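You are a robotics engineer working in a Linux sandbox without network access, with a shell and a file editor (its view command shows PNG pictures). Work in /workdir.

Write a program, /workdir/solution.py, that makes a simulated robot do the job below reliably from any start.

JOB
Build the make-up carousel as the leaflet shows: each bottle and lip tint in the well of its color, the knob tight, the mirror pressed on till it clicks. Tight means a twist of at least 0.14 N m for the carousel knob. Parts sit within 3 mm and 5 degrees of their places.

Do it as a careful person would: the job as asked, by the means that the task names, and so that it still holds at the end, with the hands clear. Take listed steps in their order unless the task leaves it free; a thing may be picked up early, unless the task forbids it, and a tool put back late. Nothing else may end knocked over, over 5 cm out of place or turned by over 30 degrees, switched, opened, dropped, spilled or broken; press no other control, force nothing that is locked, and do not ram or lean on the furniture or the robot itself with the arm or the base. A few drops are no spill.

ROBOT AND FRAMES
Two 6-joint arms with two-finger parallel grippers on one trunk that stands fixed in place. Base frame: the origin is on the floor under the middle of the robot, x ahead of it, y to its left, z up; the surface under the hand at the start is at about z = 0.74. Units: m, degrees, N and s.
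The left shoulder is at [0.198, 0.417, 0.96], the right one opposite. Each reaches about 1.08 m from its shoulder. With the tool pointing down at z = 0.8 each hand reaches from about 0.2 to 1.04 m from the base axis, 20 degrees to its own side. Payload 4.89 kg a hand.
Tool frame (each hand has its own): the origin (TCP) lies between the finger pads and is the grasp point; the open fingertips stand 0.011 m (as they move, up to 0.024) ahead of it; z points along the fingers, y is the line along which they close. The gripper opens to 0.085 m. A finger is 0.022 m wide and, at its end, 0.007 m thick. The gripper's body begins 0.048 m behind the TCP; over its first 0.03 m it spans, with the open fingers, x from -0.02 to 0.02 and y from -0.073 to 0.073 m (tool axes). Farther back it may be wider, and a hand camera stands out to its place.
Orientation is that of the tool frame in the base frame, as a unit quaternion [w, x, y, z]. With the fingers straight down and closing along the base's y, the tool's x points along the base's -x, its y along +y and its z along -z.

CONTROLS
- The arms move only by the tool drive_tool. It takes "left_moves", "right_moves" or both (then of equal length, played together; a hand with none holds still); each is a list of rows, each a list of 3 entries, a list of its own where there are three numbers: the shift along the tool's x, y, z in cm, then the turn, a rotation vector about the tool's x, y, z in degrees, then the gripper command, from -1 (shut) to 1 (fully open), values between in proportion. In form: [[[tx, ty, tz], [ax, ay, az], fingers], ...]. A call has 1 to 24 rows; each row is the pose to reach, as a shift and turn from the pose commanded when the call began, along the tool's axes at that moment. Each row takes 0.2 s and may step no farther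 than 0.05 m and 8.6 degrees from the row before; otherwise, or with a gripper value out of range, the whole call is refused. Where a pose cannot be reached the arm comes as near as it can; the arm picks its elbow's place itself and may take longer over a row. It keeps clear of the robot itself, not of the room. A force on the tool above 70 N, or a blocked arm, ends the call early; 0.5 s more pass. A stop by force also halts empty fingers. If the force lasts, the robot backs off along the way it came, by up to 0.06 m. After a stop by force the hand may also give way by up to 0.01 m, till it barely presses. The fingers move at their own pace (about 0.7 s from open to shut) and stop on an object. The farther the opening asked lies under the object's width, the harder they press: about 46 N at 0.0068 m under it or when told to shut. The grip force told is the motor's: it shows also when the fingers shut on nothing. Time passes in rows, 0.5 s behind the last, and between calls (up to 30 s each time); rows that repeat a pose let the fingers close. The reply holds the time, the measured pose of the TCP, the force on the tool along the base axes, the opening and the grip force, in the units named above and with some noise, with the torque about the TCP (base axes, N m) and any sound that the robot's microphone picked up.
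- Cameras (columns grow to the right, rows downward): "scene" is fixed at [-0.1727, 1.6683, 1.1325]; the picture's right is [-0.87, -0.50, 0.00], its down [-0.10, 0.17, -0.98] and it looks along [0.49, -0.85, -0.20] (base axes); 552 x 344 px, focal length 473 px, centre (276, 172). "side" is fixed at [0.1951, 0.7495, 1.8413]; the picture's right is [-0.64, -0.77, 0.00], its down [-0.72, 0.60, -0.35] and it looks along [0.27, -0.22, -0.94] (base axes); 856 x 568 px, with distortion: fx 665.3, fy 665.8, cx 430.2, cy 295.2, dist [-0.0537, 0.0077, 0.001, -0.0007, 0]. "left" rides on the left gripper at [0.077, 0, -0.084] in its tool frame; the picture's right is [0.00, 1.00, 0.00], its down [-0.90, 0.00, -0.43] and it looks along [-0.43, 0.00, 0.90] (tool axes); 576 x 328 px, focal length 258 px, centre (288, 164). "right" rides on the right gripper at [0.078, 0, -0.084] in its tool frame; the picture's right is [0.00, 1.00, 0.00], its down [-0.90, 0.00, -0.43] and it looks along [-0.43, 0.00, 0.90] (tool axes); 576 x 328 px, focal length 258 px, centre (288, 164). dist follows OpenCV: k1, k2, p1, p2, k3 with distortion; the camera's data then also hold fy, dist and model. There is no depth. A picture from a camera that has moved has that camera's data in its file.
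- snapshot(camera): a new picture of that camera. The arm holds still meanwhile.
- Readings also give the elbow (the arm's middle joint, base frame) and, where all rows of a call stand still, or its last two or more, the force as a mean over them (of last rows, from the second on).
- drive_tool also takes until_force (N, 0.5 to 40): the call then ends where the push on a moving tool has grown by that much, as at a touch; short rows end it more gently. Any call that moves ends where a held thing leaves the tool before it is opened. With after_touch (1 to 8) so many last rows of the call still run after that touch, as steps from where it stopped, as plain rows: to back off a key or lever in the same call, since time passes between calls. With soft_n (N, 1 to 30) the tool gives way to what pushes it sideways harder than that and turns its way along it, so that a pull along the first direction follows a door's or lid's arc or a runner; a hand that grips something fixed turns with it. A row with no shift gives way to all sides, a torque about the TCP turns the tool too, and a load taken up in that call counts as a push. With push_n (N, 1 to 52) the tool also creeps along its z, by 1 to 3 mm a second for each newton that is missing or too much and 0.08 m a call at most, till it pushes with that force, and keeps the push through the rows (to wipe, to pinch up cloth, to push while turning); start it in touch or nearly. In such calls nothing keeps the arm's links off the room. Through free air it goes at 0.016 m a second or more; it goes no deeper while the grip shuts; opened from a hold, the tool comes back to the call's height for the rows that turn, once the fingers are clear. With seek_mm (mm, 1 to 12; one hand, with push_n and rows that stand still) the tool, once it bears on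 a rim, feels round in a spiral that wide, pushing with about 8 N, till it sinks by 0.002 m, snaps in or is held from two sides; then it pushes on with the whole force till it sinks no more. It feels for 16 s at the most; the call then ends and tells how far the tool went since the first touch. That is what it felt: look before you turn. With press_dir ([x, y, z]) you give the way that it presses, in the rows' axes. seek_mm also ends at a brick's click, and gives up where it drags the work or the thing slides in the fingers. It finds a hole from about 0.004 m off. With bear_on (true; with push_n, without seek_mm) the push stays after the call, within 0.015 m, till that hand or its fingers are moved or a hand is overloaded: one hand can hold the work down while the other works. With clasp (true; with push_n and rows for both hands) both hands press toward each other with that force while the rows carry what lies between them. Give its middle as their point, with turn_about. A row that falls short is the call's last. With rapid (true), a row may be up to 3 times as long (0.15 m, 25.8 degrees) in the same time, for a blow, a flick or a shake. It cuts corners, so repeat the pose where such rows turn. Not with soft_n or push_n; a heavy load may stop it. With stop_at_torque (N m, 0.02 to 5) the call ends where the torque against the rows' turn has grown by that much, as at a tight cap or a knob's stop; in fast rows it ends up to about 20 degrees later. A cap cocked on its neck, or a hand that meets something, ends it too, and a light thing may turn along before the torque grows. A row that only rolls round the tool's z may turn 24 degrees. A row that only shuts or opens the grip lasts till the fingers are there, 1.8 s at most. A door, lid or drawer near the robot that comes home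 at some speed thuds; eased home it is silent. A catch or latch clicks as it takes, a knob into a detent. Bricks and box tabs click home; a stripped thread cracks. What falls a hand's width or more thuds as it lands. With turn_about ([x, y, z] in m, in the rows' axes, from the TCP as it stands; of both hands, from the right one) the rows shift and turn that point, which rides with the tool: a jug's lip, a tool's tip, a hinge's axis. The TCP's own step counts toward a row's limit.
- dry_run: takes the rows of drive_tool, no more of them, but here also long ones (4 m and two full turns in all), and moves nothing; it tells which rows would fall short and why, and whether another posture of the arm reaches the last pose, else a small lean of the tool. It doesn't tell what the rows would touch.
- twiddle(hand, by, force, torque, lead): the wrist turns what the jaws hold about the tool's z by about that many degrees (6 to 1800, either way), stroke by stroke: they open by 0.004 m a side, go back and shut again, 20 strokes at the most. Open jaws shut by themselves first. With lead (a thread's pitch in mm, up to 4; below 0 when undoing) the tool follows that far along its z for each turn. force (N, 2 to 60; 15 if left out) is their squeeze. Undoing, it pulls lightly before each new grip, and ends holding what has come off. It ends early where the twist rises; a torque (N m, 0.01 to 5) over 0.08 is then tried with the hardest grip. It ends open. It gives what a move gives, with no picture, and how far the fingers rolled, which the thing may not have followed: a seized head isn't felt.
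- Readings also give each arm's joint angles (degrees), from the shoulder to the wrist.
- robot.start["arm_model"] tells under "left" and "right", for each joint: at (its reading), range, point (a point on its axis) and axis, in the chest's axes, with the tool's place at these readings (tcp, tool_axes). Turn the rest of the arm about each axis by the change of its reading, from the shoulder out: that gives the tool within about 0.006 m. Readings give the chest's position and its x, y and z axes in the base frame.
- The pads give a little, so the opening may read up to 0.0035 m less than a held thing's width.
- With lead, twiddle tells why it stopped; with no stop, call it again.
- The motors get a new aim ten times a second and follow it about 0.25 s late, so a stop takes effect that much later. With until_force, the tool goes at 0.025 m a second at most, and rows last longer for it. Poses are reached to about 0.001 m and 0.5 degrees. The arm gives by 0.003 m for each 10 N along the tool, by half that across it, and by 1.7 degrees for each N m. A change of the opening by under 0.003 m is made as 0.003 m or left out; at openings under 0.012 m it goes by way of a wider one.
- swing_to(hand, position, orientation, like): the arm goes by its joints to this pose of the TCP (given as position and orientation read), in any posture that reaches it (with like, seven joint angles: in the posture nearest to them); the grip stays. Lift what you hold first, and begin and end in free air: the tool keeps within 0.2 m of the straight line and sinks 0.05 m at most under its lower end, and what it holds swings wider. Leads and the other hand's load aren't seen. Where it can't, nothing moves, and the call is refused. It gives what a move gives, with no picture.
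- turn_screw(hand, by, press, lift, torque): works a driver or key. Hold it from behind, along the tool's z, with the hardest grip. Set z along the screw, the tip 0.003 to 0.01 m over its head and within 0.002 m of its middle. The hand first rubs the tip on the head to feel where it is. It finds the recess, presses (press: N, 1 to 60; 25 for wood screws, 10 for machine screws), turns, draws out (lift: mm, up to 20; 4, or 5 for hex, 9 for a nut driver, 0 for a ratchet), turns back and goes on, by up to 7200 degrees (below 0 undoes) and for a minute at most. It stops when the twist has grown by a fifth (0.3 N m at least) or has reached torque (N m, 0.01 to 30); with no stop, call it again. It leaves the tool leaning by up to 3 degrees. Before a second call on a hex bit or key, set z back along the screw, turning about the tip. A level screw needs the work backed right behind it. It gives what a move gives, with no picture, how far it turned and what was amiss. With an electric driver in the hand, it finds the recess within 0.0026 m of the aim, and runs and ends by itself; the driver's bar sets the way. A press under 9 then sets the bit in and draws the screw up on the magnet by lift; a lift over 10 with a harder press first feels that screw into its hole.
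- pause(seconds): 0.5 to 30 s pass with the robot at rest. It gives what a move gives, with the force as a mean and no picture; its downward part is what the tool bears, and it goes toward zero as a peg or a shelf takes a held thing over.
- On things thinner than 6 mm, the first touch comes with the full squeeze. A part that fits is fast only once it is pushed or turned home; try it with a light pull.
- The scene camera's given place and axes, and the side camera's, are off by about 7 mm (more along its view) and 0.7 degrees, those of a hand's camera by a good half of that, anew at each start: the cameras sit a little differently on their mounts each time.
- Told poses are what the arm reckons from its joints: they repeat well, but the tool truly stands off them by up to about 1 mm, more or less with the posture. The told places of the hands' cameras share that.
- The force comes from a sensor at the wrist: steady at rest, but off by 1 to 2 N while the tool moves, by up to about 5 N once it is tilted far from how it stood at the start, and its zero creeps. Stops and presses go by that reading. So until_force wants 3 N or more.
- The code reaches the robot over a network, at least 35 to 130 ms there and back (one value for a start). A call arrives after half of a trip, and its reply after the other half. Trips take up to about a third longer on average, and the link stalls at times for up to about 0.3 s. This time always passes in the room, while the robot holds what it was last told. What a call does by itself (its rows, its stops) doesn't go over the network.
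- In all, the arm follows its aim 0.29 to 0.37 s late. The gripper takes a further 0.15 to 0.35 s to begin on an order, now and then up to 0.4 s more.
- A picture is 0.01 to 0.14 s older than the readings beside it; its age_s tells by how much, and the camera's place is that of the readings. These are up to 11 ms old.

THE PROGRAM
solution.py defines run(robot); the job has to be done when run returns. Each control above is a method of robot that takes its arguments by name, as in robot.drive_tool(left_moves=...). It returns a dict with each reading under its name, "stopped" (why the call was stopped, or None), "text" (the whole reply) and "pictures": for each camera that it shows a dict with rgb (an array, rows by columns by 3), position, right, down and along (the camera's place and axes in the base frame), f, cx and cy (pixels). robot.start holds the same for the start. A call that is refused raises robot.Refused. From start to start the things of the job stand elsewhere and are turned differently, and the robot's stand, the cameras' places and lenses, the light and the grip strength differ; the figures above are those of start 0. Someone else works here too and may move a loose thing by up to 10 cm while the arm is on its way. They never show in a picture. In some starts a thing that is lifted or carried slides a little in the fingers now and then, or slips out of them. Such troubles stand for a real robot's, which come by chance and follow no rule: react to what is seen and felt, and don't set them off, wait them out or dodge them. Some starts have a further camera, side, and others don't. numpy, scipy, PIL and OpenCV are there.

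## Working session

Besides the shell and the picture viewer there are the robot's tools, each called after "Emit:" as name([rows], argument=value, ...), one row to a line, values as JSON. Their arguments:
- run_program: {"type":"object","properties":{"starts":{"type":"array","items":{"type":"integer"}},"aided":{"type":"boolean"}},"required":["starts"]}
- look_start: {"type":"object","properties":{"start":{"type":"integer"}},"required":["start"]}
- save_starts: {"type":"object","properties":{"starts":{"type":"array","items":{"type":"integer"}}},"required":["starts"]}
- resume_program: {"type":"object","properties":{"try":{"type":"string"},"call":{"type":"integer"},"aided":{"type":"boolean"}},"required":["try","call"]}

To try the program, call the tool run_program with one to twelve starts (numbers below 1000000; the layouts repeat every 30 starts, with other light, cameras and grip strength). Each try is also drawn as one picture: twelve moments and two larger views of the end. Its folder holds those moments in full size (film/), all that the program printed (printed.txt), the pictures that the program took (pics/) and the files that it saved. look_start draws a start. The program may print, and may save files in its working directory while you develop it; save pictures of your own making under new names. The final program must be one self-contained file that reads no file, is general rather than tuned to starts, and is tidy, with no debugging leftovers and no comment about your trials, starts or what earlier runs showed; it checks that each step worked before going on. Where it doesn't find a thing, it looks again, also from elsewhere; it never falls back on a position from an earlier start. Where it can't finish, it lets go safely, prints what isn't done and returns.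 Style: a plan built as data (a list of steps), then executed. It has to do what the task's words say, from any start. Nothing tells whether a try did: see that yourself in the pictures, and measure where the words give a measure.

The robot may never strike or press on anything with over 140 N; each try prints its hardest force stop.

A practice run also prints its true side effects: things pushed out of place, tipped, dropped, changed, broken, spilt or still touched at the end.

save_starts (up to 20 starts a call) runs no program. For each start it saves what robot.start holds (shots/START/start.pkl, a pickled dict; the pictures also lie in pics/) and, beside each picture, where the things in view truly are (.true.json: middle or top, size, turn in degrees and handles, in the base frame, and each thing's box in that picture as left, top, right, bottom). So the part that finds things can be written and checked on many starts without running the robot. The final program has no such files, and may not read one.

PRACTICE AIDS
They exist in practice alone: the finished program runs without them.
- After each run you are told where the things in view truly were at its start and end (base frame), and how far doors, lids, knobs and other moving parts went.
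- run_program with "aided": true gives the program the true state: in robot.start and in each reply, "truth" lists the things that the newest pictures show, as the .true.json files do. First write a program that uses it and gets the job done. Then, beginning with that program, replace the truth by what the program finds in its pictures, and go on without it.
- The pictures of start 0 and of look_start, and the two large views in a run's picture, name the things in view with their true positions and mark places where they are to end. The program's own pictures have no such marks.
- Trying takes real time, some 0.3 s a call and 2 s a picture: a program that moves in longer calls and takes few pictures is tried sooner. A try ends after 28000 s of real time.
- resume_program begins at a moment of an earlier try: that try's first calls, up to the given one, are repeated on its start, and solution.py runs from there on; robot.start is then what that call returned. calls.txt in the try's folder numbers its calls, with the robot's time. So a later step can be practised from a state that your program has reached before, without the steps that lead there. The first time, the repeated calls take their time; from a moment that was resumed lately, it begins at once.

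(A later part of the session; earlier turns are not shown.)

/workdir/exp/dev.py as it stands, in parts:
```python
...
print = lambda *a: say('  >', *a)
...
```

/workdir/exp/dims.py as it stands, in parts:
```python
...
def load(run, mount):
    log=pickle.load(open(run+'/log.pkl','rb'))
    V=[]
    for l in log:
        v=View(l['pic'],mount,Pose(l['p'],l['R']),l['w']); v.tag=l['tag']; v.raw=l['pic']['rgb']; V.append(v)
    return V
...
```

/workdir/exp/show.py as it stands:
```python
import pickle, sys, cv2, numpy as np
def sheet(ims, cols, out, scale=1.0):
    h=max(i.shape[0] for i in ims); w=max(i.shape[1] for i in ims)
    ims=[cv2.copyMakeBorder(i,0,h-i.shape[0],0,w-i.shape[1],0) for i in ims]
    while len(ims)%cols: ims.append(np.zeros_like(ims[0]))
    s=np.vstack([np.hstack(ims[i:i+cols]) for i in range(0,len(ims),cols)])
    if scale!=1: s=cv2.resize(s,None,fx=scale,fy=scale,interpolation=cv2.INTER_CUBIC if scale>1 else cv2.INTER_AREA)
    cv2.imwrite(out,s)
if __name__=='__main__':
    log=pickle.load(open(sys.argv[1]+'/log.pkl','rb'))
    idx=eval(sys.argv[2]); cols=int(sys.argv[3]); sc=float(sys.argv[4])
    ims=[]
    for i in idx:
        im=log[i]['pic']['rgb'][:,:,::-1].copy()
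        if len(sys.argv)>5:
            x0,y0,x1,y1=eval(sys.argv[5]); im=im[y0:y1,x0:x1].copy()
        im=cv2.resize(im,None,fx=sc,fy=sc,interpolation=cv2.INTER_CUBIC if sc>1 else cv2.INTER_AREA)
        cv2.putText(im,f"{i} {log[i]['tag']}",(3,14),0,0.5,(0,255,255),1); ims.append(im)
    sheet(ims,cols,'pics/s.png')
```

```bash
cd /workdir && cat src/g_hand.py src/j_look.py
```

```text
# ---------------------------------------------------------------------------
# Moving a hand
# ---------------------------------------------------------------------------

ROW_SHIFT, ROW_TURN, ROW_ROLL, MAX_ROWS = 0.04, 8.0, 23.5, 22
ROLL_LIMIT = 165.0
TRANSIT_HEIGHT, CARRY_SHIFT = 0.076, 0.025
# How far a load's way may bend aside so that it stays low.
BOWS = (0.0, 0.05, -0.05, 0.1, -0.1, 0.15, -0.15)
SEATED = 1.5 * MM
# The shares of a thing's edges from which on a picture tells of it, and is worth taking.
SHOWN, WELL_SHOWN = 0.29, 0.33
# Steps for a second look: how far aside, back and up.
SIDE_STEPS = [(0.04, 0, 0), (0.04, 0, 0.025), (0.025, 0, 0), (0.05, 0, 0.05), (0.09, 0, 0.025), (0.05, 0.08, 0),
              (0.14, 0, 0.025), (0.14, 0.05, 0), (0.05, 0.16, 0), (0.2, 0.04, 0), (0.2, 0.1, 0)]


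class Setback(Exception):
    """An attempt that went wrong; the step may be tried again."""


class Failure(Exception):
    """A step that cannot be done."""


def straight(start, goal, step=ROW_SHIFT):
    distance, angle = start.gap(goal)
    count = max(1, int(np.ceil(max(distance / step, angle / ROW_TURN))))
    return [start.blend(goal, (k + 1) / count) for k in range(count)]


def through(poses, step=ROW_SHIFT):
    """Rows along straight lines from the first pose through all the others."""
    return [row for a, b in itertools.pairwise(poses) if max(a.gap(b)) > 1e-6
            for row in straight(a, b, step)] or [poses[-1]]


def bowed(path, depth):
    """The path, bent aside by that much in its middle."""
    aside = unit(np.cross(UP, path[-1].p - path[0].p)) * depth
    return [pose.moved(aside * abs(np.sin(angle)) ** 0.7) for pose, angle in zip(path, np.linspace(0, np.pi, len(path)))]


class Hand:
    def __init__(self, robot, side, scene):
        self.robot, self.side, self.scene = robot, side, scene
        self.arm = Kinematics(robot.start, side)
        self.partner = None
        self.asked = FULL_OPENING
        self.load, self.grip, self.last_down = None, None, UP
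        self.clicks, self.shunned, self.has_lost_hold = 0, [], False
        self.read(robot.start)
        self.camera = Camera(robot.start["pictures"][side], self.pose)
        outward = -self.arm.sense
        self.rest = Pose(self.arm.base + toward(42 * outward) * 0.44 + UP * 0.15, tool_axes(55 * outward))
        self.bulk_at_rest = np.array([self.rest.p, self.rest.p + UP * self.arm.TOOL,
                                      self.arm.base + toward(-48 * outward) * 0.06])

    def read(self, reply):
        w, x, y, z = reply[f"{self.side}_orientation"]
        self.pose = Pose(reply[f"{self.side}_position"], Rotation.from_quat([x, y, z, w]).as_matrix())
        self.opening = reply[f"{self.side}_width"]
        self.roll_left = ROLL_LIMIT + self.arm.sense * -reply[f"{self.side}_joint angles"][-1]
        self.force = np.array(reply[f"{self.side}_contact_force"])
        self.twist = reply[f"{self.side}_ft_torque"][2]
        self.clicks += any(sound in reply["text"].partition("heard:")[2] for sound in ("click", "snap"))
        self.has_lost_hold |= "left the tool" in reply["text"]
        if self.load:
            self.load.pose = self.pose @ self.grip
        return reply

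    @property
    def is_empty(self):
        return self.has_lost_hold or self.opening < 1.5 * MM

    def rows(self, path):
        jaws = float(np.clip(2 * self.asked / FULL_OPENING - 1, -1, 1))
        rows, last = [], np.zeros(3)
        for step in (self.pose.inverse @ pose for pose in path):
            rotation = turn_of(step.R)
            last = min(rotation, rotation - 360 * unit(rotation), key=lambda each: np.linalg.norm(each - last))
            rows.append([(step.p * 100).tolist(), last.tolist(), jaws])
        return {f"{self.side}_moves": rows}

    def play(self, rows, **options):
        try:
            reply = self.read(self.robot.drive_tool(**self.rows(rows), **options))
        except self.robot.Refused as refusal:
            raise Setback(f"a move was refused: {refusal}") from refusal
        if self.load and self.is_empty:
            raise Setback(f"the {self.load.kind} has slipped out of the fingers")
        return reply

    def drive(self, path, **options):
        """Plays the poses as rows and returns the last reply, which tells of any stop."""
        for first in range(0, len(path), MAX_ROWS):
            rows = path[first:first + MAX_ROWS]
            rows = straight(self.pose, rows[0], 0.048)[:-1] + rows
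            reply = self.play(rows, **options)
            if reply["stopped"]:
                break
        return reply

    def follow(self, path):
        """Plays a path through free air."""
        reply = self.drive(path + path[-1:])
        distance, angle = self.pose.gap(path[-1])
        if reply["stopped"] or distance > 0.006 or angle > 2.5:
            self.shunned.append(path[-1])
            raise Setback(f"the {self.side} arm fell short: {reply['stopped'] or 'out of reach'}")

    def move(self, *goals, step=ROW_SHIFT):
        self.follow(through([self.pose, *goals], step))

    def lower(self, goal, force, step=5 * MM):
        """Goes down to the goal until something pushes back, and tells how far above it the hand is."""
        self.drive(straight(self.pose, goal, step), until_force=force)
        return self.pose.p[2] - goal.p[2]

    def press_down(self, goal, limit):
        """Pushes down to the goal or till the push reaches the limit, eases off, and tells how far above it the hand is.

        The arm is springy, so its aim runs ahead of it while it pushes.
        """
        idle, aim = self.force[2], self.pose.p[2]
        for _ in range(16):
            way, spare = self.pose.p[2] - goal.p[2], limit - (self.force[2] - idle)
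            if way < 0.5 * MM or spare < 3:
                break
            way = np.clip(way, 3 * MM, 0.04 if spare < 40 else 0.01)
            aim -= way
            if self.drive(straight(self.pose, self.pose.raised(-way), 3 * MM), until_force=min(spare, 40.0))["stopped"]:
                return self.pose.p[2] - goal.p[2]
        self.drive([self.pose.raised(self.pose.p[2] - aim)] * 2)
        return self.pose.p[2] - goal.p[2]

    def jaws(self, opening):
        self.asked = opening
        self.drive([self.pose])
        self.has_lost_hold = False

    def grasp(self, thing, width):
        self.jaws(0.0)
        if self.opening > width + MM:
            self.drive([self.pose] * 3)
        if not 0.9 * width - 1.5 * MM < self.opening < width + 2.5 * MM:
            raise Setback(f"the fingers have missed the {thing.kind}")
        self.last_down = -self.pose.R[2]

    def slides(self):
        """The sideways shifts by which its weight may have drawn the load along the pads before it was stood up."""
        down = -self.pose.R[2]
        ways = np.linspace(self.last_down, down, int(angle_between(down, self.last_down) / 11), endpoint=False)
        return [self.pose.R @ unit(way * [1, 0, 1]) * length * MM for way in ways for length in np.arange(3, 25, 1.5)]

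    def roll(self, degrees, step, **options):
        """Turns the tool about its own axis, clockwise as seen from behind it, as far as one call goes."""
        count = max(1, int(np.ceil(abs(degrees) / step)))
        turns = (degrees * np.arange(1, count + 1) / count)[:MAX_ROWS]
        return self.play([self.pose @ Pose(R=turn(z=each)) for each in turns], **options)

    def sight(self, pose):
        return Sight(self.camera, pose, self.opening, self.load, self.grip)

    def look(self):
        picture = self.robot.snapshot(camera=self.side)["pictures"][self.side]
        return View(picture["rgb"], self.camera, self.pose, self.opening, self.load, self.grip)

    def look_from_both_sides(self, subject):
        """Pictures of a thing from the left and the right of where the hand is, as far as there is room."""
        home, solids, views = self.pose, self.solids(), []
        obstacles = self.scene.obstacles([self.load], home.p)
        around = [other.placed for other in self.scene.besides(subject, self.load)]
        needed, way_back = min(0.008, clearance(solids, home, obstacles) - MM), []
        for side in (-90, 90):
            for aside, back, rise in SIDE_STEPS:
                shift = toward(heading_of(home.R) + side) * aside - toward(heading_of(home.R)) * back
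                way = [home.raised(rise), home.raised(rise).moved(shift)]
                if (self.can_take(way[1]) and outline(self.sight(way[1]), subject, around, 6.0).share > WELL_SHOWN
                        and all(clearance(solids, pose, obstacles) >= needed for pose in through(way, 0.01))):
                    self.move(*way_back, *way)
                    views.append(self.look())
                    way_back = way[:1] if rise or back else []
                    break
        if way_back:
            self.move(*way_back)
        return views

    def solids(self):
        """The gripper and its load in the tool frame."""
        load = [(self.grip, self.load.shape.pieces)] if self.load else []
        return Solids((Pose(), gripper_pieces(self.opening)), *load)

    def demands(self, pose):
        """What a pose costs the arm, and how far it goes beyond its limits or too near the table, a thing, the leaflet
        or the other arm; below zero it does not."""
        strain, roll, joints = self.arm.solve(pose)
        points = np.concatenate([joints, pose.p[..., None, :]], -2)
        room = np.min([joints[..., 2].min(-1) - self.scene.level - 0.08,
                       self.scene.gaps_to_things(joints).min(-1) - 0.065,
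                       self.scene.leaflet.query(joints, distance_upper_bound=0.1)[0].min(-1) - 0.08,
                       np.linalg.norm(points[..., None, :] - self.partner.bulk_at_rest, axis=-1).min((-1, -2)) - 0.24], 0)
        return 20 * strain ** 2 + np.abs(roll) / 90, np.maximum(strain - 1, -room / 0.04)

    def effort(self, pose):
        cost, excess = self.demands(pose)
        return np.where(excess < 0, cost, np.inf)

    def can_take(self, pose, slack=0.0):
        return self.demands(pose)[1] < slack

    def shuns(self, pose):
        """Whether a pose lies near, over or under one that could not be reached."""
        return np.any([(np.linalg.norm((pose.p - other.p)[..., :2], axis=-1) < 0.03)
                       & ((pose.R * other.R).sum((-1, -2)) > 2.88) for other in self.shunned], 0)

    def swing(self, start, goal):
        """Rows that swing the wrist round the arm's base and roll the tool within its range."""
        ends = []
        for pose in (start, goal):
            wrist = self.arm.wrist_centre(pose) - self.arm.base
            radius, swing, heading = np.hypot(wrist[0], wrist[1]), bearing_of(wrist), heading_of(pose.R)
            middle = swing - self.arm.sense * np.degrees(np.arcsin(min(1, self.arm.OFFSET / radius)))
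            ends.append([radius, swing, middle + wrap(heading - middle), pose.p[2]])
        ends = np.array(ends)
        tilts = [Pose(R=turn(z=-end[2]) @ pose.R) for end, pose in zip(ends, (start, goal))]
        poses = []
        for share in np.linspace(0, 1, 81):
            radius, swing, heading, height = ends[0] + (ends[1] - ends[0]) * share
            axes = turn(z=heading) @ tilts[0].blend(tilts[1], share).R
            point = self.arm.base + toward(swing) * radius + self.arm.TOOL * axes[:, 2]
            poses.append(Pose([point[0], point[1], height], axes))
        rows = [start]
        for pose, after in itertools.pairwise(poses):
            distance, angle = rows[-1].gap(after)
            if distance > ROW_SHIFT or angle > ROW_TURN:
                rows.append(pose)
        return rows[1:] + [goal]

    def within_reach(self, pose):
        """The pose, drawn in toward the base as far as the arm needs."""
        inward = -toward(bearing_of(self.arm.wrist_centre(pose) - self.arm.base))
        for pull in np.arange(0.0, 0.2, 0.01):
            if self.arm.solve(pose.moved(inward * pull))[0] < 1.1:
                return pose.moved(inward * pull)
        return pose

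    def route(self, goal):
        """The lowest free way to the goal: up, across and down. None if there is none."""
        margin = 0.024 if self.load else 0.012
        solids, obstacles, ends = self.solids(), self.scene.obstacles([self.load]), (self.pose, goal)
        room = [clearance(solids, end, obstacles, margin + MM) - MM for end in ends]
        floor = self.scene.level + (TRANSIT_HEIGHT if flat_distance(self.pose.p, goal.p) > 0.03 else 0.003)
        slack = 0.15 + max(0.0, *(self.demands(end)[1] for end in ends))

        def is_free(pose):
            needed = min(margin, *(free + 0.3 * pose.gap(end)[0] for free, end in zip(room, ends)))
            return (self.can_take(pose, slack) and solids.lowest(pose) > floor
                    and clearance(solids, pose, obstacles, margin) >= needed - 1e-6)

        for height in min(self.pose.p[2], goal.p[2]) + np.arange(0.0, 0.42, 0.01 if self.load else 0.02):
            a, b = (self.within_reach(end.raised(max(0.0, height - end.p[2]))) for end in ends)
            if is_free(a) and is_free(b) and all(
                    clearance(solids, pose, obstacles) >= min(free, 0.004)
                    for leg, free in zip(([self.pose, a], [b, goal]), room) for pose in through(leg, 0.015)):
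                swing = [a, *self.swing(a, b)]
                for across in (bowed(swing, depth) for depth in (BOWS if self.load else BOWS[:1])):
                    fine = through(across, 0.02)
                    if all(map(is_free, fine[len(fine) // 2:] + fine[:len(fine) // 2])):
                        return through([self.pose, *across, goal], CARRY_SHIFT if self.load else ROW_SHIFT)
        return None

    def reaches(self, path):
        """Asks the robot whether its own body is in the way."""
        picks = np.unique(np.linspace(0, len(path) - 1, 16).round().astype(int))
        try:
            reply = self.robot.dry_run(**self.rows([path[i] for i in picks]))
        except self.robot.Refused:
            return True
        return "fall short" not in reply["text"]

    def travel(self, goal, then=()):
        """Goes to the goal if there is a way, and one on from there through the further poses."""
        if goal is not self.rest:
            self.partner.park()
        path = self.route(goal)
        if path is None or not self.reaches(path + through([goal, *then])):
            return False
        self.follow(path)
        return True

    def travel_over(self, pose, rise):
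        """Goes to that height over a pose if there is a way, also down to it; if not, the pose is shunned."""
        found = self.travel(pose.raised(rise), then=[pose])
        if not found:
            self.shunned.append(pose)
        return found

    def park(self):
        if self.pose.gap(self.rest)[0] > 0.02 and not self.travel(self.rest):
            raise Setback(f"no way to park the {self.side} arm")

    def view(self, target, distance, heading, lean, spread=90):
< truncated lines 304-330 >
...5, 0.3)]
# Looks at the tray: where, in shares of its half sizes, from how far, and the tool's lean.
TRAY_LOOKS = ([(x, -0.12, 0.35, -20) for x in (0.82, 0.27, -0.27, -0.82)]
              + [(x, -0.38, 0.33, 0) for x in (-0.55, 0.0, 0.55, 1.0)])
BORDER_LOOKS = ([(x, 0.8, 0.3, -20) for x in (1.1, 0.55, 0.0, -0.55, -1.1)]
                + [(x, -1.0, 0.3, -25) for x in (-1.1, -0.55, 0.0, 0.55, 1.1)])
# Looks at one place: the change of heading, the tool's lean and the distance.
CALIBRATION_LOOKS = [(0, -20, 0.32), (0, 25, 0.19), (70, 15, 0.2), (0, -20, 0.19), (-70, 15, 0.2), (-100, -10, 0.24)]
CLOSE_LOOKS = [(65, 10, 0.19), (0, -20, 0.19), (-65, 10, 0.19)]
AREA_LOOKS = [(70, -5, 0.3), (0, -20, 0.3), (-70, -5, 0.3)]


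class Lookout:
    """Keeps the scene true to what the hands' cameras show."""

    def __init__(self, scene, hands):
        self.scene, self.hands = scene, hands
        self.last_seen = {}
        self.doubts = collections.Counter()
        self.carousel_in_doubt = False

    def looks_at(self, hand, target, looks):
        outward = bearing_of(target - hand.arm.base)
        views = [hand.view(target, distance, outward + side, lean) for side, lean, distance in looks]
        return [view for view in views if view]

    def looks_over_tray(self, hand, looks):
        tray, half = self.scene.tray, self.scene.tray_half
        views = [hand.view(tray @ np.array([x * half[0], y * half[1], 0.0]), distance, bearing_of(tray.R[:, 1]), lean)
                 for x, y, distance, lean in looks]
        return [view for view in views if view]

    def lay_out(self, views):
        """Puts the tray and the leaflet into the scene and tells whether the whole tray was seen."""
        found = find_tray(views, self.scene.level)
        if found:
            self.scene.set_tray(*found[:2])
            self.scene.set_leaflet(*find_leaflet(self.scene, views))
        return bool(found) and found[2]

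    def survey(self):
        """Finds the tray and all on it, and calibrates the first hand's camera on the way."""
        scene, hand, wide = self.scene, self.hands[0], []
        scene.things, hand.camera.error, self.last_seen, self.carousel_in_doubt = [], Pose(), {}, False
        for x, y in TABLE_LOOKS:
            wide += filter(None, [hand.view(np.array([x, y, scene.level]), 0.56, 0, -20)])
            if len(wide) > 1 and self.lay_out(wide):
                break
            if len(wide) == 2 and scene.tray_half.any():
                wide += self.looks_over_tray(hand, [(0.5, 0, 0.56, -20), (-0.5, 0, 0.56, -20)])
                if self.lay_out(wide):
                    break
        if not scene.tray_half.any():
            raise Setback("the tray is nowhere to be seen")
        views = self.looks_over_tray(hand, TRAY_LOOKS)
        scene.things = search(scene, views, LARGE_PARTS, [], least=0.2)
        if not scene.things:
            raise Setback("neither the foot nor a tier is on the tray")
        self.fit_mount(scene.things, views, search=8)
        views += self.calibration_views(hand)
        self.find_mount(views)
        self.lay_out(wide + views)
        scene.things += search(scene, views, ["divider"] * 4, scene.things)
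        scene.things += search(scene, views, scene.missing(), scene.things)
        self.find_fixtures(views)
        self.fit_mount(self.landmarks(), views)
        hand.camera.calibrated = True
        if scene.missing():
            self.sweep(hand, BORDER_LOOKS, views)

    def find_fixtures(self, views, region=None):
        """Adds the small holders that are fixed to the tray, as a fingertip might land on one."""
        scene = self.scene
        found = search(scene, views, scene.missing(FIXTURES), scene.things, region)
        scene.things += [thing for thing in found if abs(thing.pose.p[2] - scene.level) < 4 * MM]

    def calibration_views(self, hand):
        target = min(self.scene.large_parts(), key=lambda thing: abs(flat_distance(thing.pose.p, hand.arm.base) - 0.6))
        return self.looks_at(hand, target.pose.p + UP * 0.012, CALIBRATION_LOOKS)

    def fit_mount(self, things, views, search=0):
        """Fits the things and the way the camera sits on the hand together."""
        ties = [Tie(thing.pose, (8, 8, 1), (0.1, 0.1, 8)) for thing in things]
        fit(things, ties, views, self.scene.besides(*things), search, mount_tie=Tie(Pose(), [4] * 3, [0.5] * 3))

    def landmarks(self):
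        return [thing for thing in self.scene.things if thing.kind in KIT and not thing.shape.shiny]

    def find_mount(self, views):
        """Fits the way a camera sits on its hand from several depths and keeps the best, unless a large part has moved."""
        camera, things, trials = views[0].device, self.scene.things, []
        large, start, poses = self.scene.large_parts(), camera.error, self.scene.poses()
        for depth in np.arange(-15, 16, 5) * MM:
            camera.error = Pose([*start.p[:2], depth], start.R)
            self.fit_mount(large, views, search=14)
            merit = sum(agreement(thing, views, things)[0] for thing in self.landmarks())
            trials.append((merit, camera.error, self.scene.poses()))
            self.scene.restore(poses)
        _, camera.error, best = max(trials, key=lambda trial: trial[0])
        self.scene.restore(best)
        moved = [thing for thing in large if self.doubts[thing.kind] < 2
                 and any(agreement(thing, [view], things)[0] < GONE for view in self.showing(views, thing, 0.6))]
        if moved:
            camera.error = start
            self.scene.restore(poses)
            for thing in moved:
                self.doubt(thing)
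            raise Setback(f"the {moved[0].kind} is no longer where it was")

    def calibrate(self, hand):
        if not hand.camera.calibrated:
            views, poses = self.calibration_views(hand), self.scene.poses()
            self.find_mount(views)
            self.fit_mount(self.landmarks(), views)
            self.scene.restore(poses)
            hand.camera.calibrated = True

    def sweep(self, hand, looks, earlier=()):
        self.take_stock([*earlier, *self.looks_over_tray(hand, looks)])

    def take_stock(self, views, region=None):
        """Strikes off what is gone, and looks for what is missing: on the table, then on the large parts."""
        scene = self.scene
        self.audit(views)
        for deck in [None, *scene.large_parts()]:
            if scene.missing() and views and (deck is None or len(self.showing(views, deck, 0.2)) > 1):
                scene.things += search(scene, views, scene.missing(), scene.things, region, FOUND, deck)

    def nearest_hand(self, point):
        """The hand that sees best there; one with a calibrated camera if it is near enough."""
        return min(self.hands, key=lambda hand: max(flat_distance(point, hand.arm.base), 0.6)
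                   + 0.45 * (not hand.camera.calibrated))

    def lose(self, thing, place=None):
        self.scene.things.remove(thing)
        self.last_seen[thing.kind] = thing.middle if place is None else place

    def doubt(self, thing):
        """Has a thing looked for before the next attempt."""
        self.doubts[thing.kind] += 1
        if thing.host or thing.kind == "foot":
            self.carousel_in_doubt = True
        else:
            self.lose(thing)

    def showing(self, views, thing, share):
        """The views in which more than that share of the thing's edges should be seen."""
        return [view for view in views if outline(
            view, thing, [other.placed for other in self.scene.besides(thing, view.load)], 6.0).share > share]

    def audit(self, views, spared=None):
        """Strikes off the loose parts that the views show to be gone, and tells which."""
        gone = []
        for thing in self.scene.loose():
            if thing is not spared and thing.kind != "foot" and self.doubts[thing.kind] < 2:
                showing, others = self.showing(views, thing, 0.6), self.scene.besides(thing)
                if showing and shifted(thing, showing, others, shift_grid(3, 1.5, [0])).score < GONE:
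                    self.doubt(thing)
                    gone.append(thing)
        return gone

    def look_around(self, place):
        """Brings all that lies round a place up to date."""
        place = np.append(place[:2], self.scene.level)
        hand = self.nearest_hand(place)
        self.calibrate(hand)
        self.take_stock(self.looks_at(hand, place, AREA_LOOKS), (place, (0.2, 0.2)))

    def find(self, kind):
        """Looks for lost parts where they were last seen, and for this kind also over the tray and all round it."""
        scene = self.scene
        if self.carousel_in_doubt:
            self.find_carousel()
        while self.last_seen:
            lost, place = self.last_seen.popitem()
            if lost in scene.missing():
                self.look_around(place)
        for looks in (TRAY_LOOKS, BORDER_LOOKS):
            if not scene.loose(kind):
                self.sweep(self.hands[0], looks)
        if not scene.loose(kind):
            raise Setback(f"the {kind} is nowhere to be seen")

    def inspect(self, thing):
        """Finds out from close by just how a thing lies, and what stands round it."""
        scene, hand = self.scene, self.nearest_hand(thing.middle)
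        self.calibrate(hand)
        views, others = self.looks_at(hand, thing.middle, CLOSE_LOOKS), scene.besides(thing)
        if not views:
            return
        best = best_of(thing.kind, [thing.pose], views, others)
        if best.score < SURE:
            rivals = search(scene, views, [thing.kind], others, (thing.middle, (0.03, 0.03)), SEEN)
            best = max([best, *rivals[:1]], key=by_score)
        self.accept(thing, best)
        self.check_others(thing, views)
        self.find_fixtures(views, (thing.middle, (0.06, 0.06)))

    def check_others(self, thing, views):
        for other in self.audit(views, thing):
            raise Setback(f"the {other.kind} is no longer where it was")

    def confirm(self, thing, views):
        """Corrects a resting thing's place by fresh views."""
        self.accept(thing, best_of(thing.kind, [thing.pose], views, self.scene.besides(thing)))

    def accept(self, thing, seen):
        if seen.score < SEEN:
            self.lose(thing)
            raise Setback(f"the {thing.kind} is no longer where it was")
        thing.pose, thing.score = seen.pose, seen.score

    def find_on_seat(self, hand, thing, drop):
        """A part that was let go that high over its seat, as pictures show it: from here, and in doubt from close by."""
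        seen = self.find_below(thing, drop, [hand.look(), *hand.look_from_both_sides(thing)])
        if seen.score < FOUND or thing.pose.raised(-drop).gap(seen.pose)[0] > SEATED:
            seen = self.find_below(thing, drop, self.looks_at(hand, thing.middle - UP * drop / 2, CLOSE_LOOKS)) or seen
        return seen

    def find_below(self, thing, drop, views):
        if not views:
            return None
        others, deck = self.scene.besides(thing), self.scene.top_deck()
        if deck is not thing:
            self.follow_host(deck, views)
        poses = [thing.pose.raised(height - drop) for height in np.arange(0, drop + 0.012, 0.016)]
        poses.append(best_spin(Thing(thing.kind, poses[0]), views[-1:], others, ALL_SPINS).pose)
        return best_of(thing.kind, poses, views, others)

    def find_off_seat(self, thing, seen, was_felt_home):
        """Looks for a part that does not show on its seat; one that was felt there and is nowhere else counts as seated."""
        if seen.score > SEEN:
            thing.host, thing.pose = None, seen.pose
        else:
            self.lose(thing)
            self.look_around(self.last_seen.pop(thing.kind))
            if was_felt_home and thing.kind in self.scene.missing():
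                self.scene.things.append(thing)
                return
        raise Setback(f"the {thing.kind} is not on its seat")

    def doubt_carousel(self):
        """Has the carousel looked for before the next attempt, unless it has twice turned out to be in its place."""
        self.carousel_in_doubt = self.doubts["foot"] < 2
        return self.carousel_in_doubt

    def find_carousel(self):
        scene, deck = self.scene, self.scene.top_deck()
        hand = self.nearest_hand(deck.pose.p)
        views, others = self.looks_at(hand, deck.pose.p, AREA_LOOKS), scene.besides(*scene.carousel())
        turned = [Thing(deck.kind, deck.pose @ Pose(R=turn(z=spin))) for spin in range(0, int(deck.shape.symmetry) or 1, 10)]
        seen = max((shifted(each, views, others, shift_grid(120, 4, [0])) for each in turned), key=by_score)
        seen = best_of(deck.kind, [seen.pose], views, others)
        self.doubts["foot"] += deck.pose.gap(seen.pose)[0] < 0.01
        if seen.score < SEEN:
            raise Setback("the carousel is nowhere to be seen")
        scene.relocate(deck, seen.pose)
        self.carousel_in_doubt = False

    def follow_host(self, host, views, load=None):
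        """Corrects the place of a part of the carousel, and with it that of the others."""
        others = self.scene.besides(host, load)
        seen = fitted_upright(host, views, others)
        for spins, enough in ((NEAR_SPINS, 1.0), (ALL_SPINS, SURE)):
            if seen.score < enough and host.shape.symmetry:
                turned = fitted_upright(best_spin(seen, views[-2:], others, spins), views, others)
                if turned.score > max(seen.score + CLEAR_GAIN, FOUND):
                    seen = turned
        if seen.score > SEEN:
            self.scene.relocate(host, seen.pose)
        return seen.score

    def follow_load(self, hand, view, trust=1.3):
        """Corrects the load's place in the fingers: as they have centred it, which is trusted more, or as it has
        swung or slid."""
        load, others, level = hand.load, self.scene.besides(hand.load), turn(z=heading_of(hand.pose.R))
        if not self.showing([view], load, SHOWN):
            return 0.0
        pads = Pose(hand.pose.p, turn_onto(level[:, 1], hand.pose.R[:, 1]) @ level)
        held = best_spin(load, [view], others, NEAR_SPINS).pose
        guesses, trials = [(held, CENTRED, 3, trust), (held, SWUNG, 10, 1.0)], []
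        if hand.slides():
            guesses.append((likeliest(load.kind, map(held.moved, hand.slides()), [view], others).pose, SLID, 3, 0.95))
        for pose, freedom, reach, weight in guesses:
            seen = Thing(load.kind, pose)
            fit([seen], [Tie(pose, *freedom, pads)], [view], others, search=reach)
            seen.score = agreement(seen, [view], others)[0]
            trials.append((seen.score * weight * (freedom is CENTRED or seen.score > FOUND), seen))
        seen = max(trials, key=lambda trial: trial[0])[1]
        hand.grip, load.pose, hand.last_down = hand.pose.inverse @ seen.pose, seen.pose, -hand.pose.R[2]
        return seen.score
```

```bash
cd /workdir && cat lg; ls runs | tail -12; grep -n "no longer" -B25 -A14 runs/046_start130/log.txt | cut -c1-170
```

```text
#!/bin/sh
# usage: lg [run prefix] -> compact log
cat $(ls -d /workdir/runs/${1}* | tail -1)/log.txt | sed "s/np.float64(\([0-9.]\{4\}\)[0-9]*)/\1/; s/{'until_force': /uf/; s/} z/ z/; s/, /,/g; s/stopped in row/r/; s/-0\.0,/0,/g; s/-0\.0\]/0]/g; s/\b0\.0\b/0/g; s/^ *//; s/ drive / /" | grep -v pause | cut -c1-${2:-220}
045_start64
045_start76
046_start130
046_start131
046_start132
046_start133
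046_start134
046_start135
046_start136
046_start137
046_start138
046_start139
437-    #774 drive {'push_n': 15} z=925.3 F=[-2.4, 1.0, 11.1] w=29.6 | 
438-  > roll h=0.2 left= tw=0.12
439-    #775 drive {'push_n': 15} z=925.0 F=[-3.2, 1.9, 13.2] w=29.6 | 
440-  > roll h=-0.1 left= tw=0.12
441-    #776 drive {'push_n': 15} z=924.9 F=[-2.4, 0.9, 14.6] w=29.2 | 
442-  > roll h=-0.2 left= tw=0.13
443-    #777 drive {'push_n': 15} z=924.7 F=[-2.7, 2.0, 13.5] w=29.2 | 
444-  > roll h=-0.4 left= tw=0.12
445-    #778 drive {'push_n': 15} z=924.6 F=[-2.9, 1.3, 15.8] w=29.2 | 
446-  > roll h=-0.5 left= tw=0.18
447-    #779 drive {'push_n': 15} z=924.5 F=[-2.6, 1.2, 13.5] w=29.6 | 
448-  > roll h=-0.6 left= tw=0.11
449-    #780 drive {'push_n': 15} z=924.4 F=[-0.4, -1.1, 14.8] w=29.6 | 
450-  > roll h=-0.7 left= tw=0.22
451-    #781 drive {'push_n': 1} z=924.4 F=[0.0, -0.1, 0.5] w=29.6 | 
452-  > The knob is tight at 0.24 N m.
453-    #784 pause {'seconds': 0.5} z=964.6 F=[0.3, 1.0, 0.1] w=42.5 | 
454-CP 14 call 784 t=1242 cpu=288 pic=205 pink tint
455-  take #787 pink tint left c0 lean -0 world 0/0 tip [-0.0, -0.0, 30.0] gap 6
456-  seen pink tint 0.86 [0.23, -0.18, -0.12] [-0.0, 0.0, 0.0] t0
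457-    #794 drive {'until_force': 7.0} z=802.8 F=[-0.3, 0.4, 0.7] w=30.3 | 
458-  seen pink tint 0.84 [-0.07, -0.0, 0.18] [0.0, -0.0, 0.0] t0
459-  load p210 0.69 [0.01, -0.28, 0.05] [0.0, -0.0, -0.0] w17.7 TRUE [0.0, -0.0, 1.0] t1/0
460-  load p211 0.78 [-0.0, 0.05, 0.09] [-0.0, -0.0, 0.0] w17.7 TRUE [1.0, 0.0, 1.0] t0/0
461-  host small tier 0.36 [0.0, 0.0, 0.0] [0.0, 0.0, 0.0]
462:  > Trying again: the carousel is no longer where it was.
463-    #806 drive {'until_force': 5.0} z=806.0 F=[0.2, 0.2, 0.1] w=17.7 | 
464-    #807 drive {'until_force': 3.0} z=802.1 F=[0.2, 0.4, 0.3] w=17.7 | stopped in row 8: TOUCH
465-  take #831 pink tint left c0 lean 0 world 0/0 tip [0.0, 0.0, 30.0] gap 6
466-  seen pink tint 0.85 [-0.01, -0.05, -0.2] [0.0, -0.0, 0.0] t0
467-    #838 drive {'until_force': 7.0} z=803.7 F=[-0.4, 1.0, 0.0] w=29.9 | 
468-  seen pink tint 0.83 [0.0, -0.08, 0.0] [0.0, -0.0, 0.0] t0
469-  load p222 0.73 [0.06, 0.02, 0.08] [-0.0, 0.0, -0.0] w17.7 TRUE [0.0, -1.0, 1.0] t0/1
470-  load p223 0.75 [0.02, 0.04, 0.04] [-0.0, 0.0, 0.0] w17.7 TRUE [0.0, -0.0, 0.0] t1/0
471-  host small tier 0.79 [-0.73, -0.31, 0.69] [0.0, 0.0, -0.9]
472-    #847 drive {'until_force': 5.0} z=931.3 F=[0.1, 0.2, 0.5] w=17.7 | 
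473-  > lower h=15.1 left=0.3 tw=-0.01
474-  load p224 0.68 [-0.02, -0.16, -0.02] [-0.0, -0.0, 0.0] w17.7 TRUE [-0.0, -0.0, 1.0] t1/0
475-  host small tier 0.79 [-0.07, 0.25, 0.34] [-0.0, -0.0, -0.0]
476-    #850 drive {'until_force': 3.5} z=915.2 F=[0.0, 0.2, 1.6] w=17.7 | stopped in row 18: TOUCH
```

```bash
cd /workdir && sed -n '/CP 13/,/CP 14/p' runs/046_start130/log.txt | cut -c1-150 | grep -v "^  > roll" | head -60; sed -n '/CP 13/,/CP 14/p' runs/046_start130/log.txt | grep "^  > roll" | awk '{printf "%s/%s ", $3, $5}'; cat runs/046_start130/printed.txt | tail -40 | cut -c1-250
```

```text
CP 13 call 697 t=1083 cpu=281 pic=193 knob
  seen knob 0.78 [-0.06, -0.1, 0.01] [0.0, 0.0, -0.0] t0
  take #708 knob left c11 lean -0 world 0/0 tip [-0.0, 0.0, 3.0] gap 6
  seen knob 0.74 [-0.21, -0.08, 0.41] [0.0, -0.0, 0.0] t0
    #715 drive {'until_force': 7.0} z=775.9 F=[-0.1, 0.8, 0.8] w=41.5 | 
  seen knob 0.74 [0.06, 0.05, -0.36] [0.0, -0.0, -0.0] t0
  load p201 0.75 [0.06, -0.12, 0.19] [0.0, 0.0, 0.0] w29.2 
  load p204 0.7 [0.04, 0.03, 0.15] [0.0, 0.0, 0.0] w29.2 
  host small tier 0.8 [0.16, -0.23, -0.1] [0.0, 0.0, 0.0]
    #729 drive {'until_force': 5.0} z=939.0 F=[-0.6, 0.9, -0.4] w=29.2 | 
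  > lower h=14.0 left=0.2 tw=-0.02
  load p205 0.69 [0.03, -0.0, 0.07] [0.0, 0.0, 0.0] w29.2 
  host small tier 0.79 [-0.03, 0.02, -0.08] [-0.0, -0.0, 0.0]
    #732 drive {'until_force': 3.5} z=932.4 F=[0.2, 0.3, 0.9] w=29.2 | stopped in row 6: TOUCH
  > lower h=7.3 left=0.9 tw=0.0
    #733 drive {'until_force': 3.0} z=932.4 F=[0.1, 0.3, 1.3] w=29.2 | stopped in row 4: TOUCH
  > lower h=7.3 left=5.8 tw=-0.01
    #734 drive {'push_n': 3, 'stop_at_torque': 0.08} z=931.7 F=[-3.2, 3.7, 3.5] w=29.2 | 
    #739 drive {'push_n': 3, 'stop_at_torque': 0.08} z=930.8 F=[-0.2, 0.6, 2.8] w=29.6 | 
    #744 drive {'push_n': 3, 'stop_at_torque': 0.08} z=929.4 F=[-0.5, 0.7, 2.8] w=29.9 | 
    #749 drive {'push_n': 3, 'stop_at_torque': 0.08} z=928.4 F=[0.2, -2.6, 2.5] w=29.6 | 
    #754 drive {'push_n': 3, 'stop_at_torque': 0.08} z=927.1 F=[-4.6, -2.4, 2.9] w=29.6 | 
    #759 drive {'push_n': 3, 'stop_at_torque': 0.08} z=925.8 F=[-2.9, -0.4, 4.6] w=29.9 | 
    #764 drive {'push_n': 3, 'stop_at_torque': 0.08} z=925.1 F=[-5.0, -1.4, 2.3] w=29.6 | 
    #769 drive {'push_n': 3, 'stop_at_torque': 0.08} z=925.3 F=[-0.1, 0.7, 0.7] w=29.6 | stopped in row 3: the torque grew by the amount asked; the co
    #774 drive {'push_n': 15} z=925.3 F=[-2.4, 1.0, 11.1] w=29.6 | 
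    #775 drive {'push_n': 15} z=925.0 F=[-3.2, 1.9, 13.2] w=29.6 | 
    #776 drive {'push_n': 15} z=924.9 F=[-2.4, 0.9, 14.6] w=29.2 | 
    #777 drive {'push_n': 15} z=924.7 F=[-2.7, 2.0, 13.5] w=29.2 | 
    #778 drive {'push_n': 15} z=924.6 F=[-2.9, 1.3, 15.8] w=29.2 | 
    #779 drive {'push_n': 15} z=924.5 F=[-2.6, 1.2, 13.5] w=29.6 | 
    #780 drive {'push_n': 15} z=924.4 F=[-0.4, -1.1, 14.8] w=29.6 | 
    #781 drive {'push_n': 1} z=924.4 F=[0.0, -0.1, 0.5] w=29.6 | 
  > The knob is tight at 0.24 N m.
    #784 pause {'seconds': 0.5} z=964.6 F=[0.3, 1.0, 0.1] w=42.5 | 
CP 14 call 784 t=1242 cpu=288 pic=205 pink tint
h=6.6/tw=0.02 h=6.1/tw=-0.03 h=5.7/tw=0.03 h=5.4/tw=-0.03 h=4.3/tw=0.03 h=3.7/tw=-0.01 h=3.3/tw=0.01 h=2.1/tw=-0.01 h=2.0/tw=0.01 h=0.8/tw=-0.02 h=0.7/tw=0.01 h=-1.4/tw=-0.01 h=0.0/tw=0.02 h=-1.5/tw=-0.02 h=0.2/tw=-0.12 h=0.1/tw=-0.02 h=0.2/tw=0.12 h=-0.1/tw=0.12 h=-0.2/tw=0.13 h=-0.4/tw=0.12 h=-0.5/tw=0.18 h=-0.6/tw=0.11 h=-0.7/tw=0.22 19 CPs ['Trying again: the divider does not go in.', 'Trying again: the carousel is no longer where it was.']
```

```bash
cd /workdir && cat exp/lib.py | head -60; export OMP_NUM_THREADS=1; python3 - <<'E'
import pickle,numpy as np,glob
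for n in (1,30,60,100,150,193,205,211,215,222,224,260):
    try: S=pickle.load(open('runs/046_start130/st/%03d.pkl'%n,'rb'))
    except Exception as e: continue
    out=[]
    for k,p,s,h in S['things']:
        if k in('foot','large tier','small tier'): out.append('%s %s y%.1f'%(k[:5],np.round(p[0]*1e3,1).tolist(),np.degrees(np.arctan2(p[1][1,0],p[1][0,0]))))
    T=S['truth']; T=T['things'] if isinstance(T,dict) else T or []
    tr=['%s %s y%s'%(t['name'][:9],np.round(np.array(t['centre'])*1e3,0).tolist(),t.get('turn',t.get('yaw'))) for t in T if 'foot' in t['name'] or 'tier' in t['name']]
    print(n,out,'\n    ',tr)
E
```

```text
import pickle,sys,glob,json,time
for f in sorted(glob.glob('/workdir/src/*.py')): exec(compile(open(f).read(),f,'exec'))
from show import sheet
class FakeRobot:
    class Refused(Exception): pass
    def __init__(s,n): s.start=pickle.load(open(f'/workdir/shots/{n%30}/start.pkl','rb'))
def truth(s): return json.load(open(f'/workdir/shots/{s%30}/pics/000_scene.true.json'))['things']
def runlog(s): return pickle.load(open(sorted(glob.glob(f'/workdir/runs/0*_start{s}/log.pkl'))[-1],'rb'))
def views_of(log,mounts=None):
    mounts=mounts or {'left':Pose(),'right':Pose()}; V=[]
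    for l in log:
        v=View(l['pic'],Camera(mounts[l['cam']]),Pose(l['p'],l['R']),l['w']); v.tag=l['tag']; v.cam=l['cam']; v.raw=l['pic']['rgb']; V.append(v)
    return V
def pic_log(run):
    out=[]
    for f in sorted(glob.glob(run+'/pics/*.png')):
        n,cam=f.split('/')[-1][:-4].split('_')
        if n=='000' or cam not in('left','right'): continue
        pic=json.load(open(f[:-4]+'.json')); pic['rgb']=cv2.imread(f)[:,:,::-1].copy()
        ax=Rotation.from_matrix(np.array([pic['right'],pic['down'],pic['along']]).T).as_matrix()
        tool=Pose(pic['position'],ax)@CAMERA_ON_TOOL.inverse
        out.append(dict(cam=cam,pic=pic,p=tool.p,R=tool.R,w=0.085,tag=''))
    return out
def survey_log(s):
    run=sorted(glob.glob(f'/workdir/runs/00[78]_start{s}'))[-1]; L=pic_log(run)
    k=0
    for l in L:
        if l['pic']['position'][2]>1.22: l['tag']='wide'
        else: l['tag']='survey' if k<8 else 'calib'; k+=1
    return L
STARTS=[0,2,4,5,6,7,8,9,10,12,13,15,16,17,25]
def scene_of(V):
    sc=Scene(); sc.set_tray(*find_tray([v for v in V if v.cam=='left'],sc.level)[:2]); sc.set_leaflet(*find_leaflet(sc,[v for v in V if v.cam=='left'])); return sc
def ortho(V,frame,half,pitch,z=0.0):
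    g=level_grid(frame.raised(z),half,pitch); acc=np.zeros(g.shape); W=np.zeros(g.shape[:2])
    for v in V:
        px=v.project(g); w=v.contains(px)*(sample(v.uncovered(),px)>0.99)*unit(v.camera.p-g)[...,2]**60+1e-30
        b=w>W; acc[b]=sample(v.raw.astype(np.float32),px)[b]; W[b]=w[b]
    return acc[::-1,:,::-1].astype(np.uint8).copy()
NAMES={'carousel foot':'foot','turntable bearing':'bearing','large carousel tier':'large tier','carousel divider':'divider','carousel spacer':'spacer','small carousel tier':'small tier'}
def kind_of(n): return NAMES.get(n) or n.split()[0]+(' bottle' if 'lacquer' in n else ' tint')
def true_things(T,upright=True):
    out=[]
    for t in T:
        k=kind_of(t['name'])
        if upright and t['tilt']>2: continue
        out.append(Thing(k,Pose([*t['centre'][:2],t['foot_top_z'][0]],turn(z=t['yaw']))))
    return out
def overlay(v,things,S=2,colour=(0,255,0)):
    im=cv2.resize(v.raw[:,:,::-1],None,fx=S,fy=S,interpolation=cv2.INTER_CUBIC)
    for t in things:
        e=outline(v,t,[o.placed for o in things if o is not t])
        for p in (e.pixels+0.5)*S-0.5: cv2.circle(im,(int(p[0]*16),int(p[1]*16)),12,colour,-1,cv2.LINE_AA,4)
    return im
def calibrated(s):
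    p,R,T=pickle.load(open('/workdir/pics/cal.pkl','rb'))[s]
    V=views_of(survey_log(s),{'left':Pose(p,R),'right':Pose()})
    return V,[Thing(k,Pose(a,b)) for k,a,b in T]
def detected(s):
    p,R,T=pickle.load(open(f'/workdir/pics/det{s}.pkl','rb'))
1 [] 
     ['carousel  [774.0, 160.0, 829.0] y-135.0', 'large car [1010.0, 400.0, 765.0] y45.0', 'small car [622.0, -22.0, 767.0] y47.0']
30 ['large [1009.9, 399.4, 748.1] y45.3', 'small [621.6, -21.6, 747.7] y47.0', 'foot [773.3, 159.9, 747.8] y-135.3'] 
     ['carousel  [774.0, 160.0, 829.0] y-135.0', 'large car [1010.0, 400.0, 765.0] y45.0', 'small car [622.0, -22.0, 767.0] y47.0']
60 ['large [772.8, 159.5, 776.9] y44.9', 'small [621.6, -21.6, 747.7] y47.0', 'foot [772.8, 159.5, 747.7] y-135.3'] 
     ['carousel  [774.0, 160.0, 829.0] y-135.0', 'large car [773.0, 160.0, 794.0] y45.0', 'small car [622.0, -22.0, 767.0] y47.0']
100 ['large [774.1, 159.4, 777.0] y48.2', 'small [621.6, -21.6, 747.7] y47.0', 'foot [774.1, 159.4, 747.7] y-135.3'] 
     ['carousel  [774.0, 160.0, 829.0] y-135.0', 'large car [774.0, 159.0, 794.0] y48.0', 'small car [622.0, -22.0, 767.0] y47.0']
150 ['large [774.1, 159.4, 776.6] y48.2', 'small [621.6, -21.6, 747.7] y47.0', 'foot [774.0, 159.4, 747.7] y-135.3'] 
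     ['carousel  [774.0, 160.0, 829.0] y-135.0', 'large car [774.0, 159.0, 794.0] y48.0', 'small car [622.0, -22.0, 767.0] y47.0']
193 ['large [774.0, 159.5, 776.9] y48.3', 'small [774.0, 159.5, 856.5] y48.8', 'foot [774.0, 159.5, 747.7] y-135.3'] 
     ['carousel  [774.0, 160.0, 829.0] y-135.0', 'large car [774.0, 159.0, 794.0] y48.0', 'small car [774.0, 159.0, 876.0] y49.0']
205 ['large [773.8, 159.2, 776.9] y48.3', 'small [773.8, 159.3, 856.7] y48.8', 'foot [773.8, 159.2, 747.7] y-135.3'] 
     ['carousel  [774.0, 160.0, 829.0] y-135.0', 'large car [774.0, 159.0, 794.0] y48.0', 'small car [774.0, 159.0, 876.0] y49.0']
211 ['large [773.9, 159.3, 776.9] y48.3', 'small [773.9, 159.3, 856.8] y48.8', 'foot [773.8, 159.3, 747.7] y-135.3'] 
     ['carousel  [769.0, 156.0, 829.0] y-143.0', 'large car [769.0, 155.0, 794.0] y41.0', 'small car [769.0, 155.0, 876.0] y41.0']
215 ['large [768.7, 155.2, 776.9] y48.3', 'small [768.7, 155.2, 857.5] y40.2', 'foot [768.7, 155.2, 747.7] y-135.3'] 
     ['carousel  [769.0, 156.0, 829.0] y-143.0', 'large car [769.0, 155.0, 794.0] y41.0', 'small car [769.0, 155.0, 876.0] y41.0']
222 ['large [768.7, 155.2, 776.9] y48.3', 'small [768.7, 155.2, 857.5] y40.2', 'foot [768.7, 155.2, 747.7] y-135.3'] 
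     ['carousel  [769.0, 156.0, 829.0] y-143.0', 'large car [769.0, 155.0, 794.0] y41.0', 'small car [769.0, 155.0, 876.0] y41.0']
224 ['large [769.5, 155.2, 776.9] y48.3', 'small [769.5, 155.3, 856.8] y41.1', 'foot [769.5, 155.2, 747.7] y-135.3'] 
     ['carousel  [769.0, 156.0, 829.0] y-143.0', 'large car [769.0, 155.0, 794.0] y41.0', 'small car [769.0, 155.0, 876.0] y41.0']
260 ['large [768.7, 155.4, 777.8] y40.5', 'small [768.7, 155.4, 856.4] y41.8', 'foot [768.7, 155.4, 747.7] y-135.3'] 
     ['carousel  [769.0, 156.0, 829.0] y-143.0', 'large car [769.0, 155.0, 794.0] y41.0', 'small car [769.0, 155.0, 876.0] y42.0']
```

```bash
cd /workdir && sed -n '476,600p' runs/046_start130/log.txt | cut -c1-130 | grep -v "seen\|load p"
```

```text
    #850 drive {'until_force': 3.5} z=915.2 F=[0.0, 0.2, 1.6] w=17.7 | stopped in row 18: TOUCH
  > lower h=-0.6 left=4.4 tw=0.0
  > align 7.2
    #851 drive {'until_force': 4.0} z=915.5 F=[-0.5, -0.1, 1.0] w=17.7 | 
  host small tier 0.77 [-0.03, 0.03, 0.05] [-0.0, -0.0, -0.9]
  > seated pink tint 0.63 [-1.8, 0.5, 0.6] t0.0 drop 0.0 clicks 0
    #860 pause {'seconds': 0.5} z=980.5 F=[-0.1, 0.5, 0.3] w=29.9 | 
CP 15 call 860 t=1363 cpu=315 pic=227 orange tint
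  take #862 orange tint left c0 lean 0 world 0/0 tip [0.0, 0.0, 40.0] gap 6
    #869 drive {'until_force': 7.0} z=812.2 F=[-0.5, 0.0, 0.5] w=29.9 | 
  host large tier 0.72 [0.28, -0.55, -0.36] [-0.0, -0.0, 7.9]
  host small tier 0.75 [-0.23, 0.25, -0.15] [0.0, -0.0, -0.1]
    #878 drive {'until_force': 5.0} z=940.4 F=[-0.6, 0.5, 0.2] w=18.0 | 
  > lower h=14.4 left=-0.4 tw=0.0
  host large tier 0.83 [0.29, -0.21, -0.11] [-0.0, -0.0, -0.2]
  host small tier 0.77 [-0.14, 0.21, -0.15] [0.0, -0.0, 0.1]
    #881 drive {'until_force': 3.5} z=924.8 F=[0.1, 0.7, 0.9] w=18.0 | stopped in row 19: TOUCH
  > lower h=-1.3 left=3.7 tw=-0.01
  > align -8.5
    #882 drive {'until_force': 4.0} z=925.2 F=[0.0, 0.7, 0.4] w=18.0 | 
  host small tier 0.74 [0.52, -0.6, 0.02] [0.0, -0.0, -0.4]
  host small tier 0.75 [-0.01, 0.31, 0.13] [-0.0, 0.0, -0.1]
  > seated orange tint 0.66 [-0.2, -0.0, -0.9] t0.0 drop 0.0 clicks 0
    #899 pause {'seconds': 0.5} z=980.2 F=[-0.3, 0.1, -0.1] w=30.3 | 
CP 16 call 899 t=1418 cpu=327 pic=240 purple tint
  take #901 purple tint left c0 lean -0 world 0/0 tip [-0.0, -0.0, 40.0] gap 6
    #908 drive {'until_force': 7.0} z=812.1 F=[0.1, 0.7, 0.7] w=30.3 | 
  host large tier 0.76 [-0.55, -0.17, -0.29] [-0.0, 0.0, -0.0]
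  host small tier 0.75 [0.59, 0.32, -0.21] [-0.0, 0.0, -0.2]
    #917 drive {'until_force': 5.0} z=940.0 F=[-0.2, 0.9, -0.1] w=17.7 | 
  > lower h=14.3 left=-0.5 tw=-0.01
  host large tier 0.78 [-0.57, -0.36, -0.08] [0.0, -0.0, 0.0]
  host small tier 0.78 [0.57, 0.25, 0.01] [0.0, -0.0, 0.1]
    #920 drive {'until_force': 3.5} z=924.2 F=[0.4, 0.9, 0.8] w=17.7 | stopped in row 19: TOUCH
  > lower h=-1.4 left=3.6 tw=-0.02
  > align -0.4
  host small tier 0.74 [-0.23, 0.12, -0.02] [-0.0, -0.0, -0.6]
  > seated purple tint 0.69 [0.9, 0.1, -1.0] t0.0 drop 0.0 clicks 0
    #928 pause {'seconds': 0.5} z=966.6 F=[0.3, 0.1, 0.2] w=29.9 | 
CP 17 call 928 t=1461 cpu=337 pic=250 brown tint
  take #930 brown tint left c0 lean 0 world 0/0 tip [0.0, -0.0, 30.0] gap 6
    #937 drive {'until_force': 7.0} z=801.5 F=[0.3, 0.6, 0.8] w=29.9 | 
  host small tier 0.71 [0.07, 0.06, 0.27] [0.0, -0.0, -0.3]
    #946 drive {'until_force': 5.0} z=930.5 F=[-0.2, 1.0, 0.1] w=18.0 | 
  > lower h=14.9 left=0.1 tw=-0.01
  host small tier 0.69 [-0.03, -0.15, 0.17] [0.0, -0.0, -0.0]
    #949 drive {'until_force': 3.5} z=913.9 F=[0.3, 0.6, 1.8] w=18.0 | stopped in row 19: TOUCH
  > lower h=-1.5 left=3.5 tw=0.0
  > align -1.3
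  host small tier 0.67 [-0.14, -0.05, -0.17] [-0.0, 0.0, 0.0]
  > seated brown tint 0.7 [-0.1, -0.0, -1.2] t0.0 drop 0.0 clicks 0
    #958 pause {'seconds': 0.5} z=980.8 F=[0.1, 0.9, -0.1] w=30.3 | 
CP 18 call 958 t=1510 cpu=352 pic=260 mirror
  take #969 mirror left c30 lean -67 world 22/68 tip [0.0, 1.0, 32.0] gap 6
    #976 drive {'until_force': 7.0} z=773.7 F=[0.0, 0.6, -0.6] w=64.3 | 
    #986 drive {'until_force': 5.0} z=791.7 F=[-2.6, 1.7, -3.5] w=52.0 | 
    #987 drive {'until_force': 3.0} z=788.1 F=[-2.5, 1.9, -3.4] w=52.0 | stopped in row 7: TOUCH
  take #1000 mirror left c1 lean 0 world 0/0 tip [-0.0, -0.0, 28.0] gap 6
    #1007 drive {'until_force': 7.0} z=800.6 F=[0.0, 0.4, 0.8] w=19.0 | 
  host small tier 0.64 [-0.32, 0.21, -0.58] [-0.0, -0.0, -0.0]
  host knob 0.69 [-0.31, -0.12, 0.01] [-0.0, -0.0, -0.0]
    #1023 drive {'until_force': 5.0} z=982.7 F=[0.1, 0.8, 0.6] w=8.2 | 
  > lower h=12.3 left=-0.9 tw=-0.01
  host small tier 0.66 [0.34, 0.18, -0.08] [-0.0, 0.0, -0.0]
  host knob 0.7 [-0.32, -0.1, 0.03] [-0.0, -0.0, 0.0]
    #1026 drive {'until_force': 3.5} z=974.4 F=[0.4, 0.5, 0.3] w=8.2 | 
  > lower h=4.1 left=-0.6 tw=-0.03
    #1027 drive {'until_force': 3.5} z=970.9 F=[-0.1, 0.3, 1.4] w=8.2 | stopped in row 7: TOUCH
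  > lower h=0.6 left=3.6 tw=-0.01
    #1028 drive {'until_force': np.float64(32.0)} z=970.7 F=[-0.6, 0.7, 6.7] w=8.2 | 
    #1029 drive {'until_force': np.float64(26.7)} z=970.6 F=[-1.2, 0.8, 12.2] w=8.2 | 
    #1030 drive {'until_force': np.float64(21.200000000000003)} z=970.6 F=[-2.6, 1.4, 17.7] w=8.2 | 
    #1031 drive {'until_force': np.float64(15.7)} z=970.5 F=[-3.1, 1.1, 21.9] w=8.2 | 
    #1032 drive {'until_force': np.float64(11.5)} z=970.5 F=[-4.2, 1.7, 27.5] w=8.2 | 
    #1033 drive {'until_force': np.float64(5.899999999999999)} z=969.7 F=[-3.6, -1.2, 2.7] w=8.2 | heard: snap stopped in row 2: T
  > pressed h=-0.6 left=1.4 tw=0.0
  > The carousel is built, and the mirror has clicked.
MB 280
END t=1639 cpu=382 wall=4346 {'dry_run': 126, 'drive_tool': 3183, 'snapshot': 159, 'pause': 110}
```

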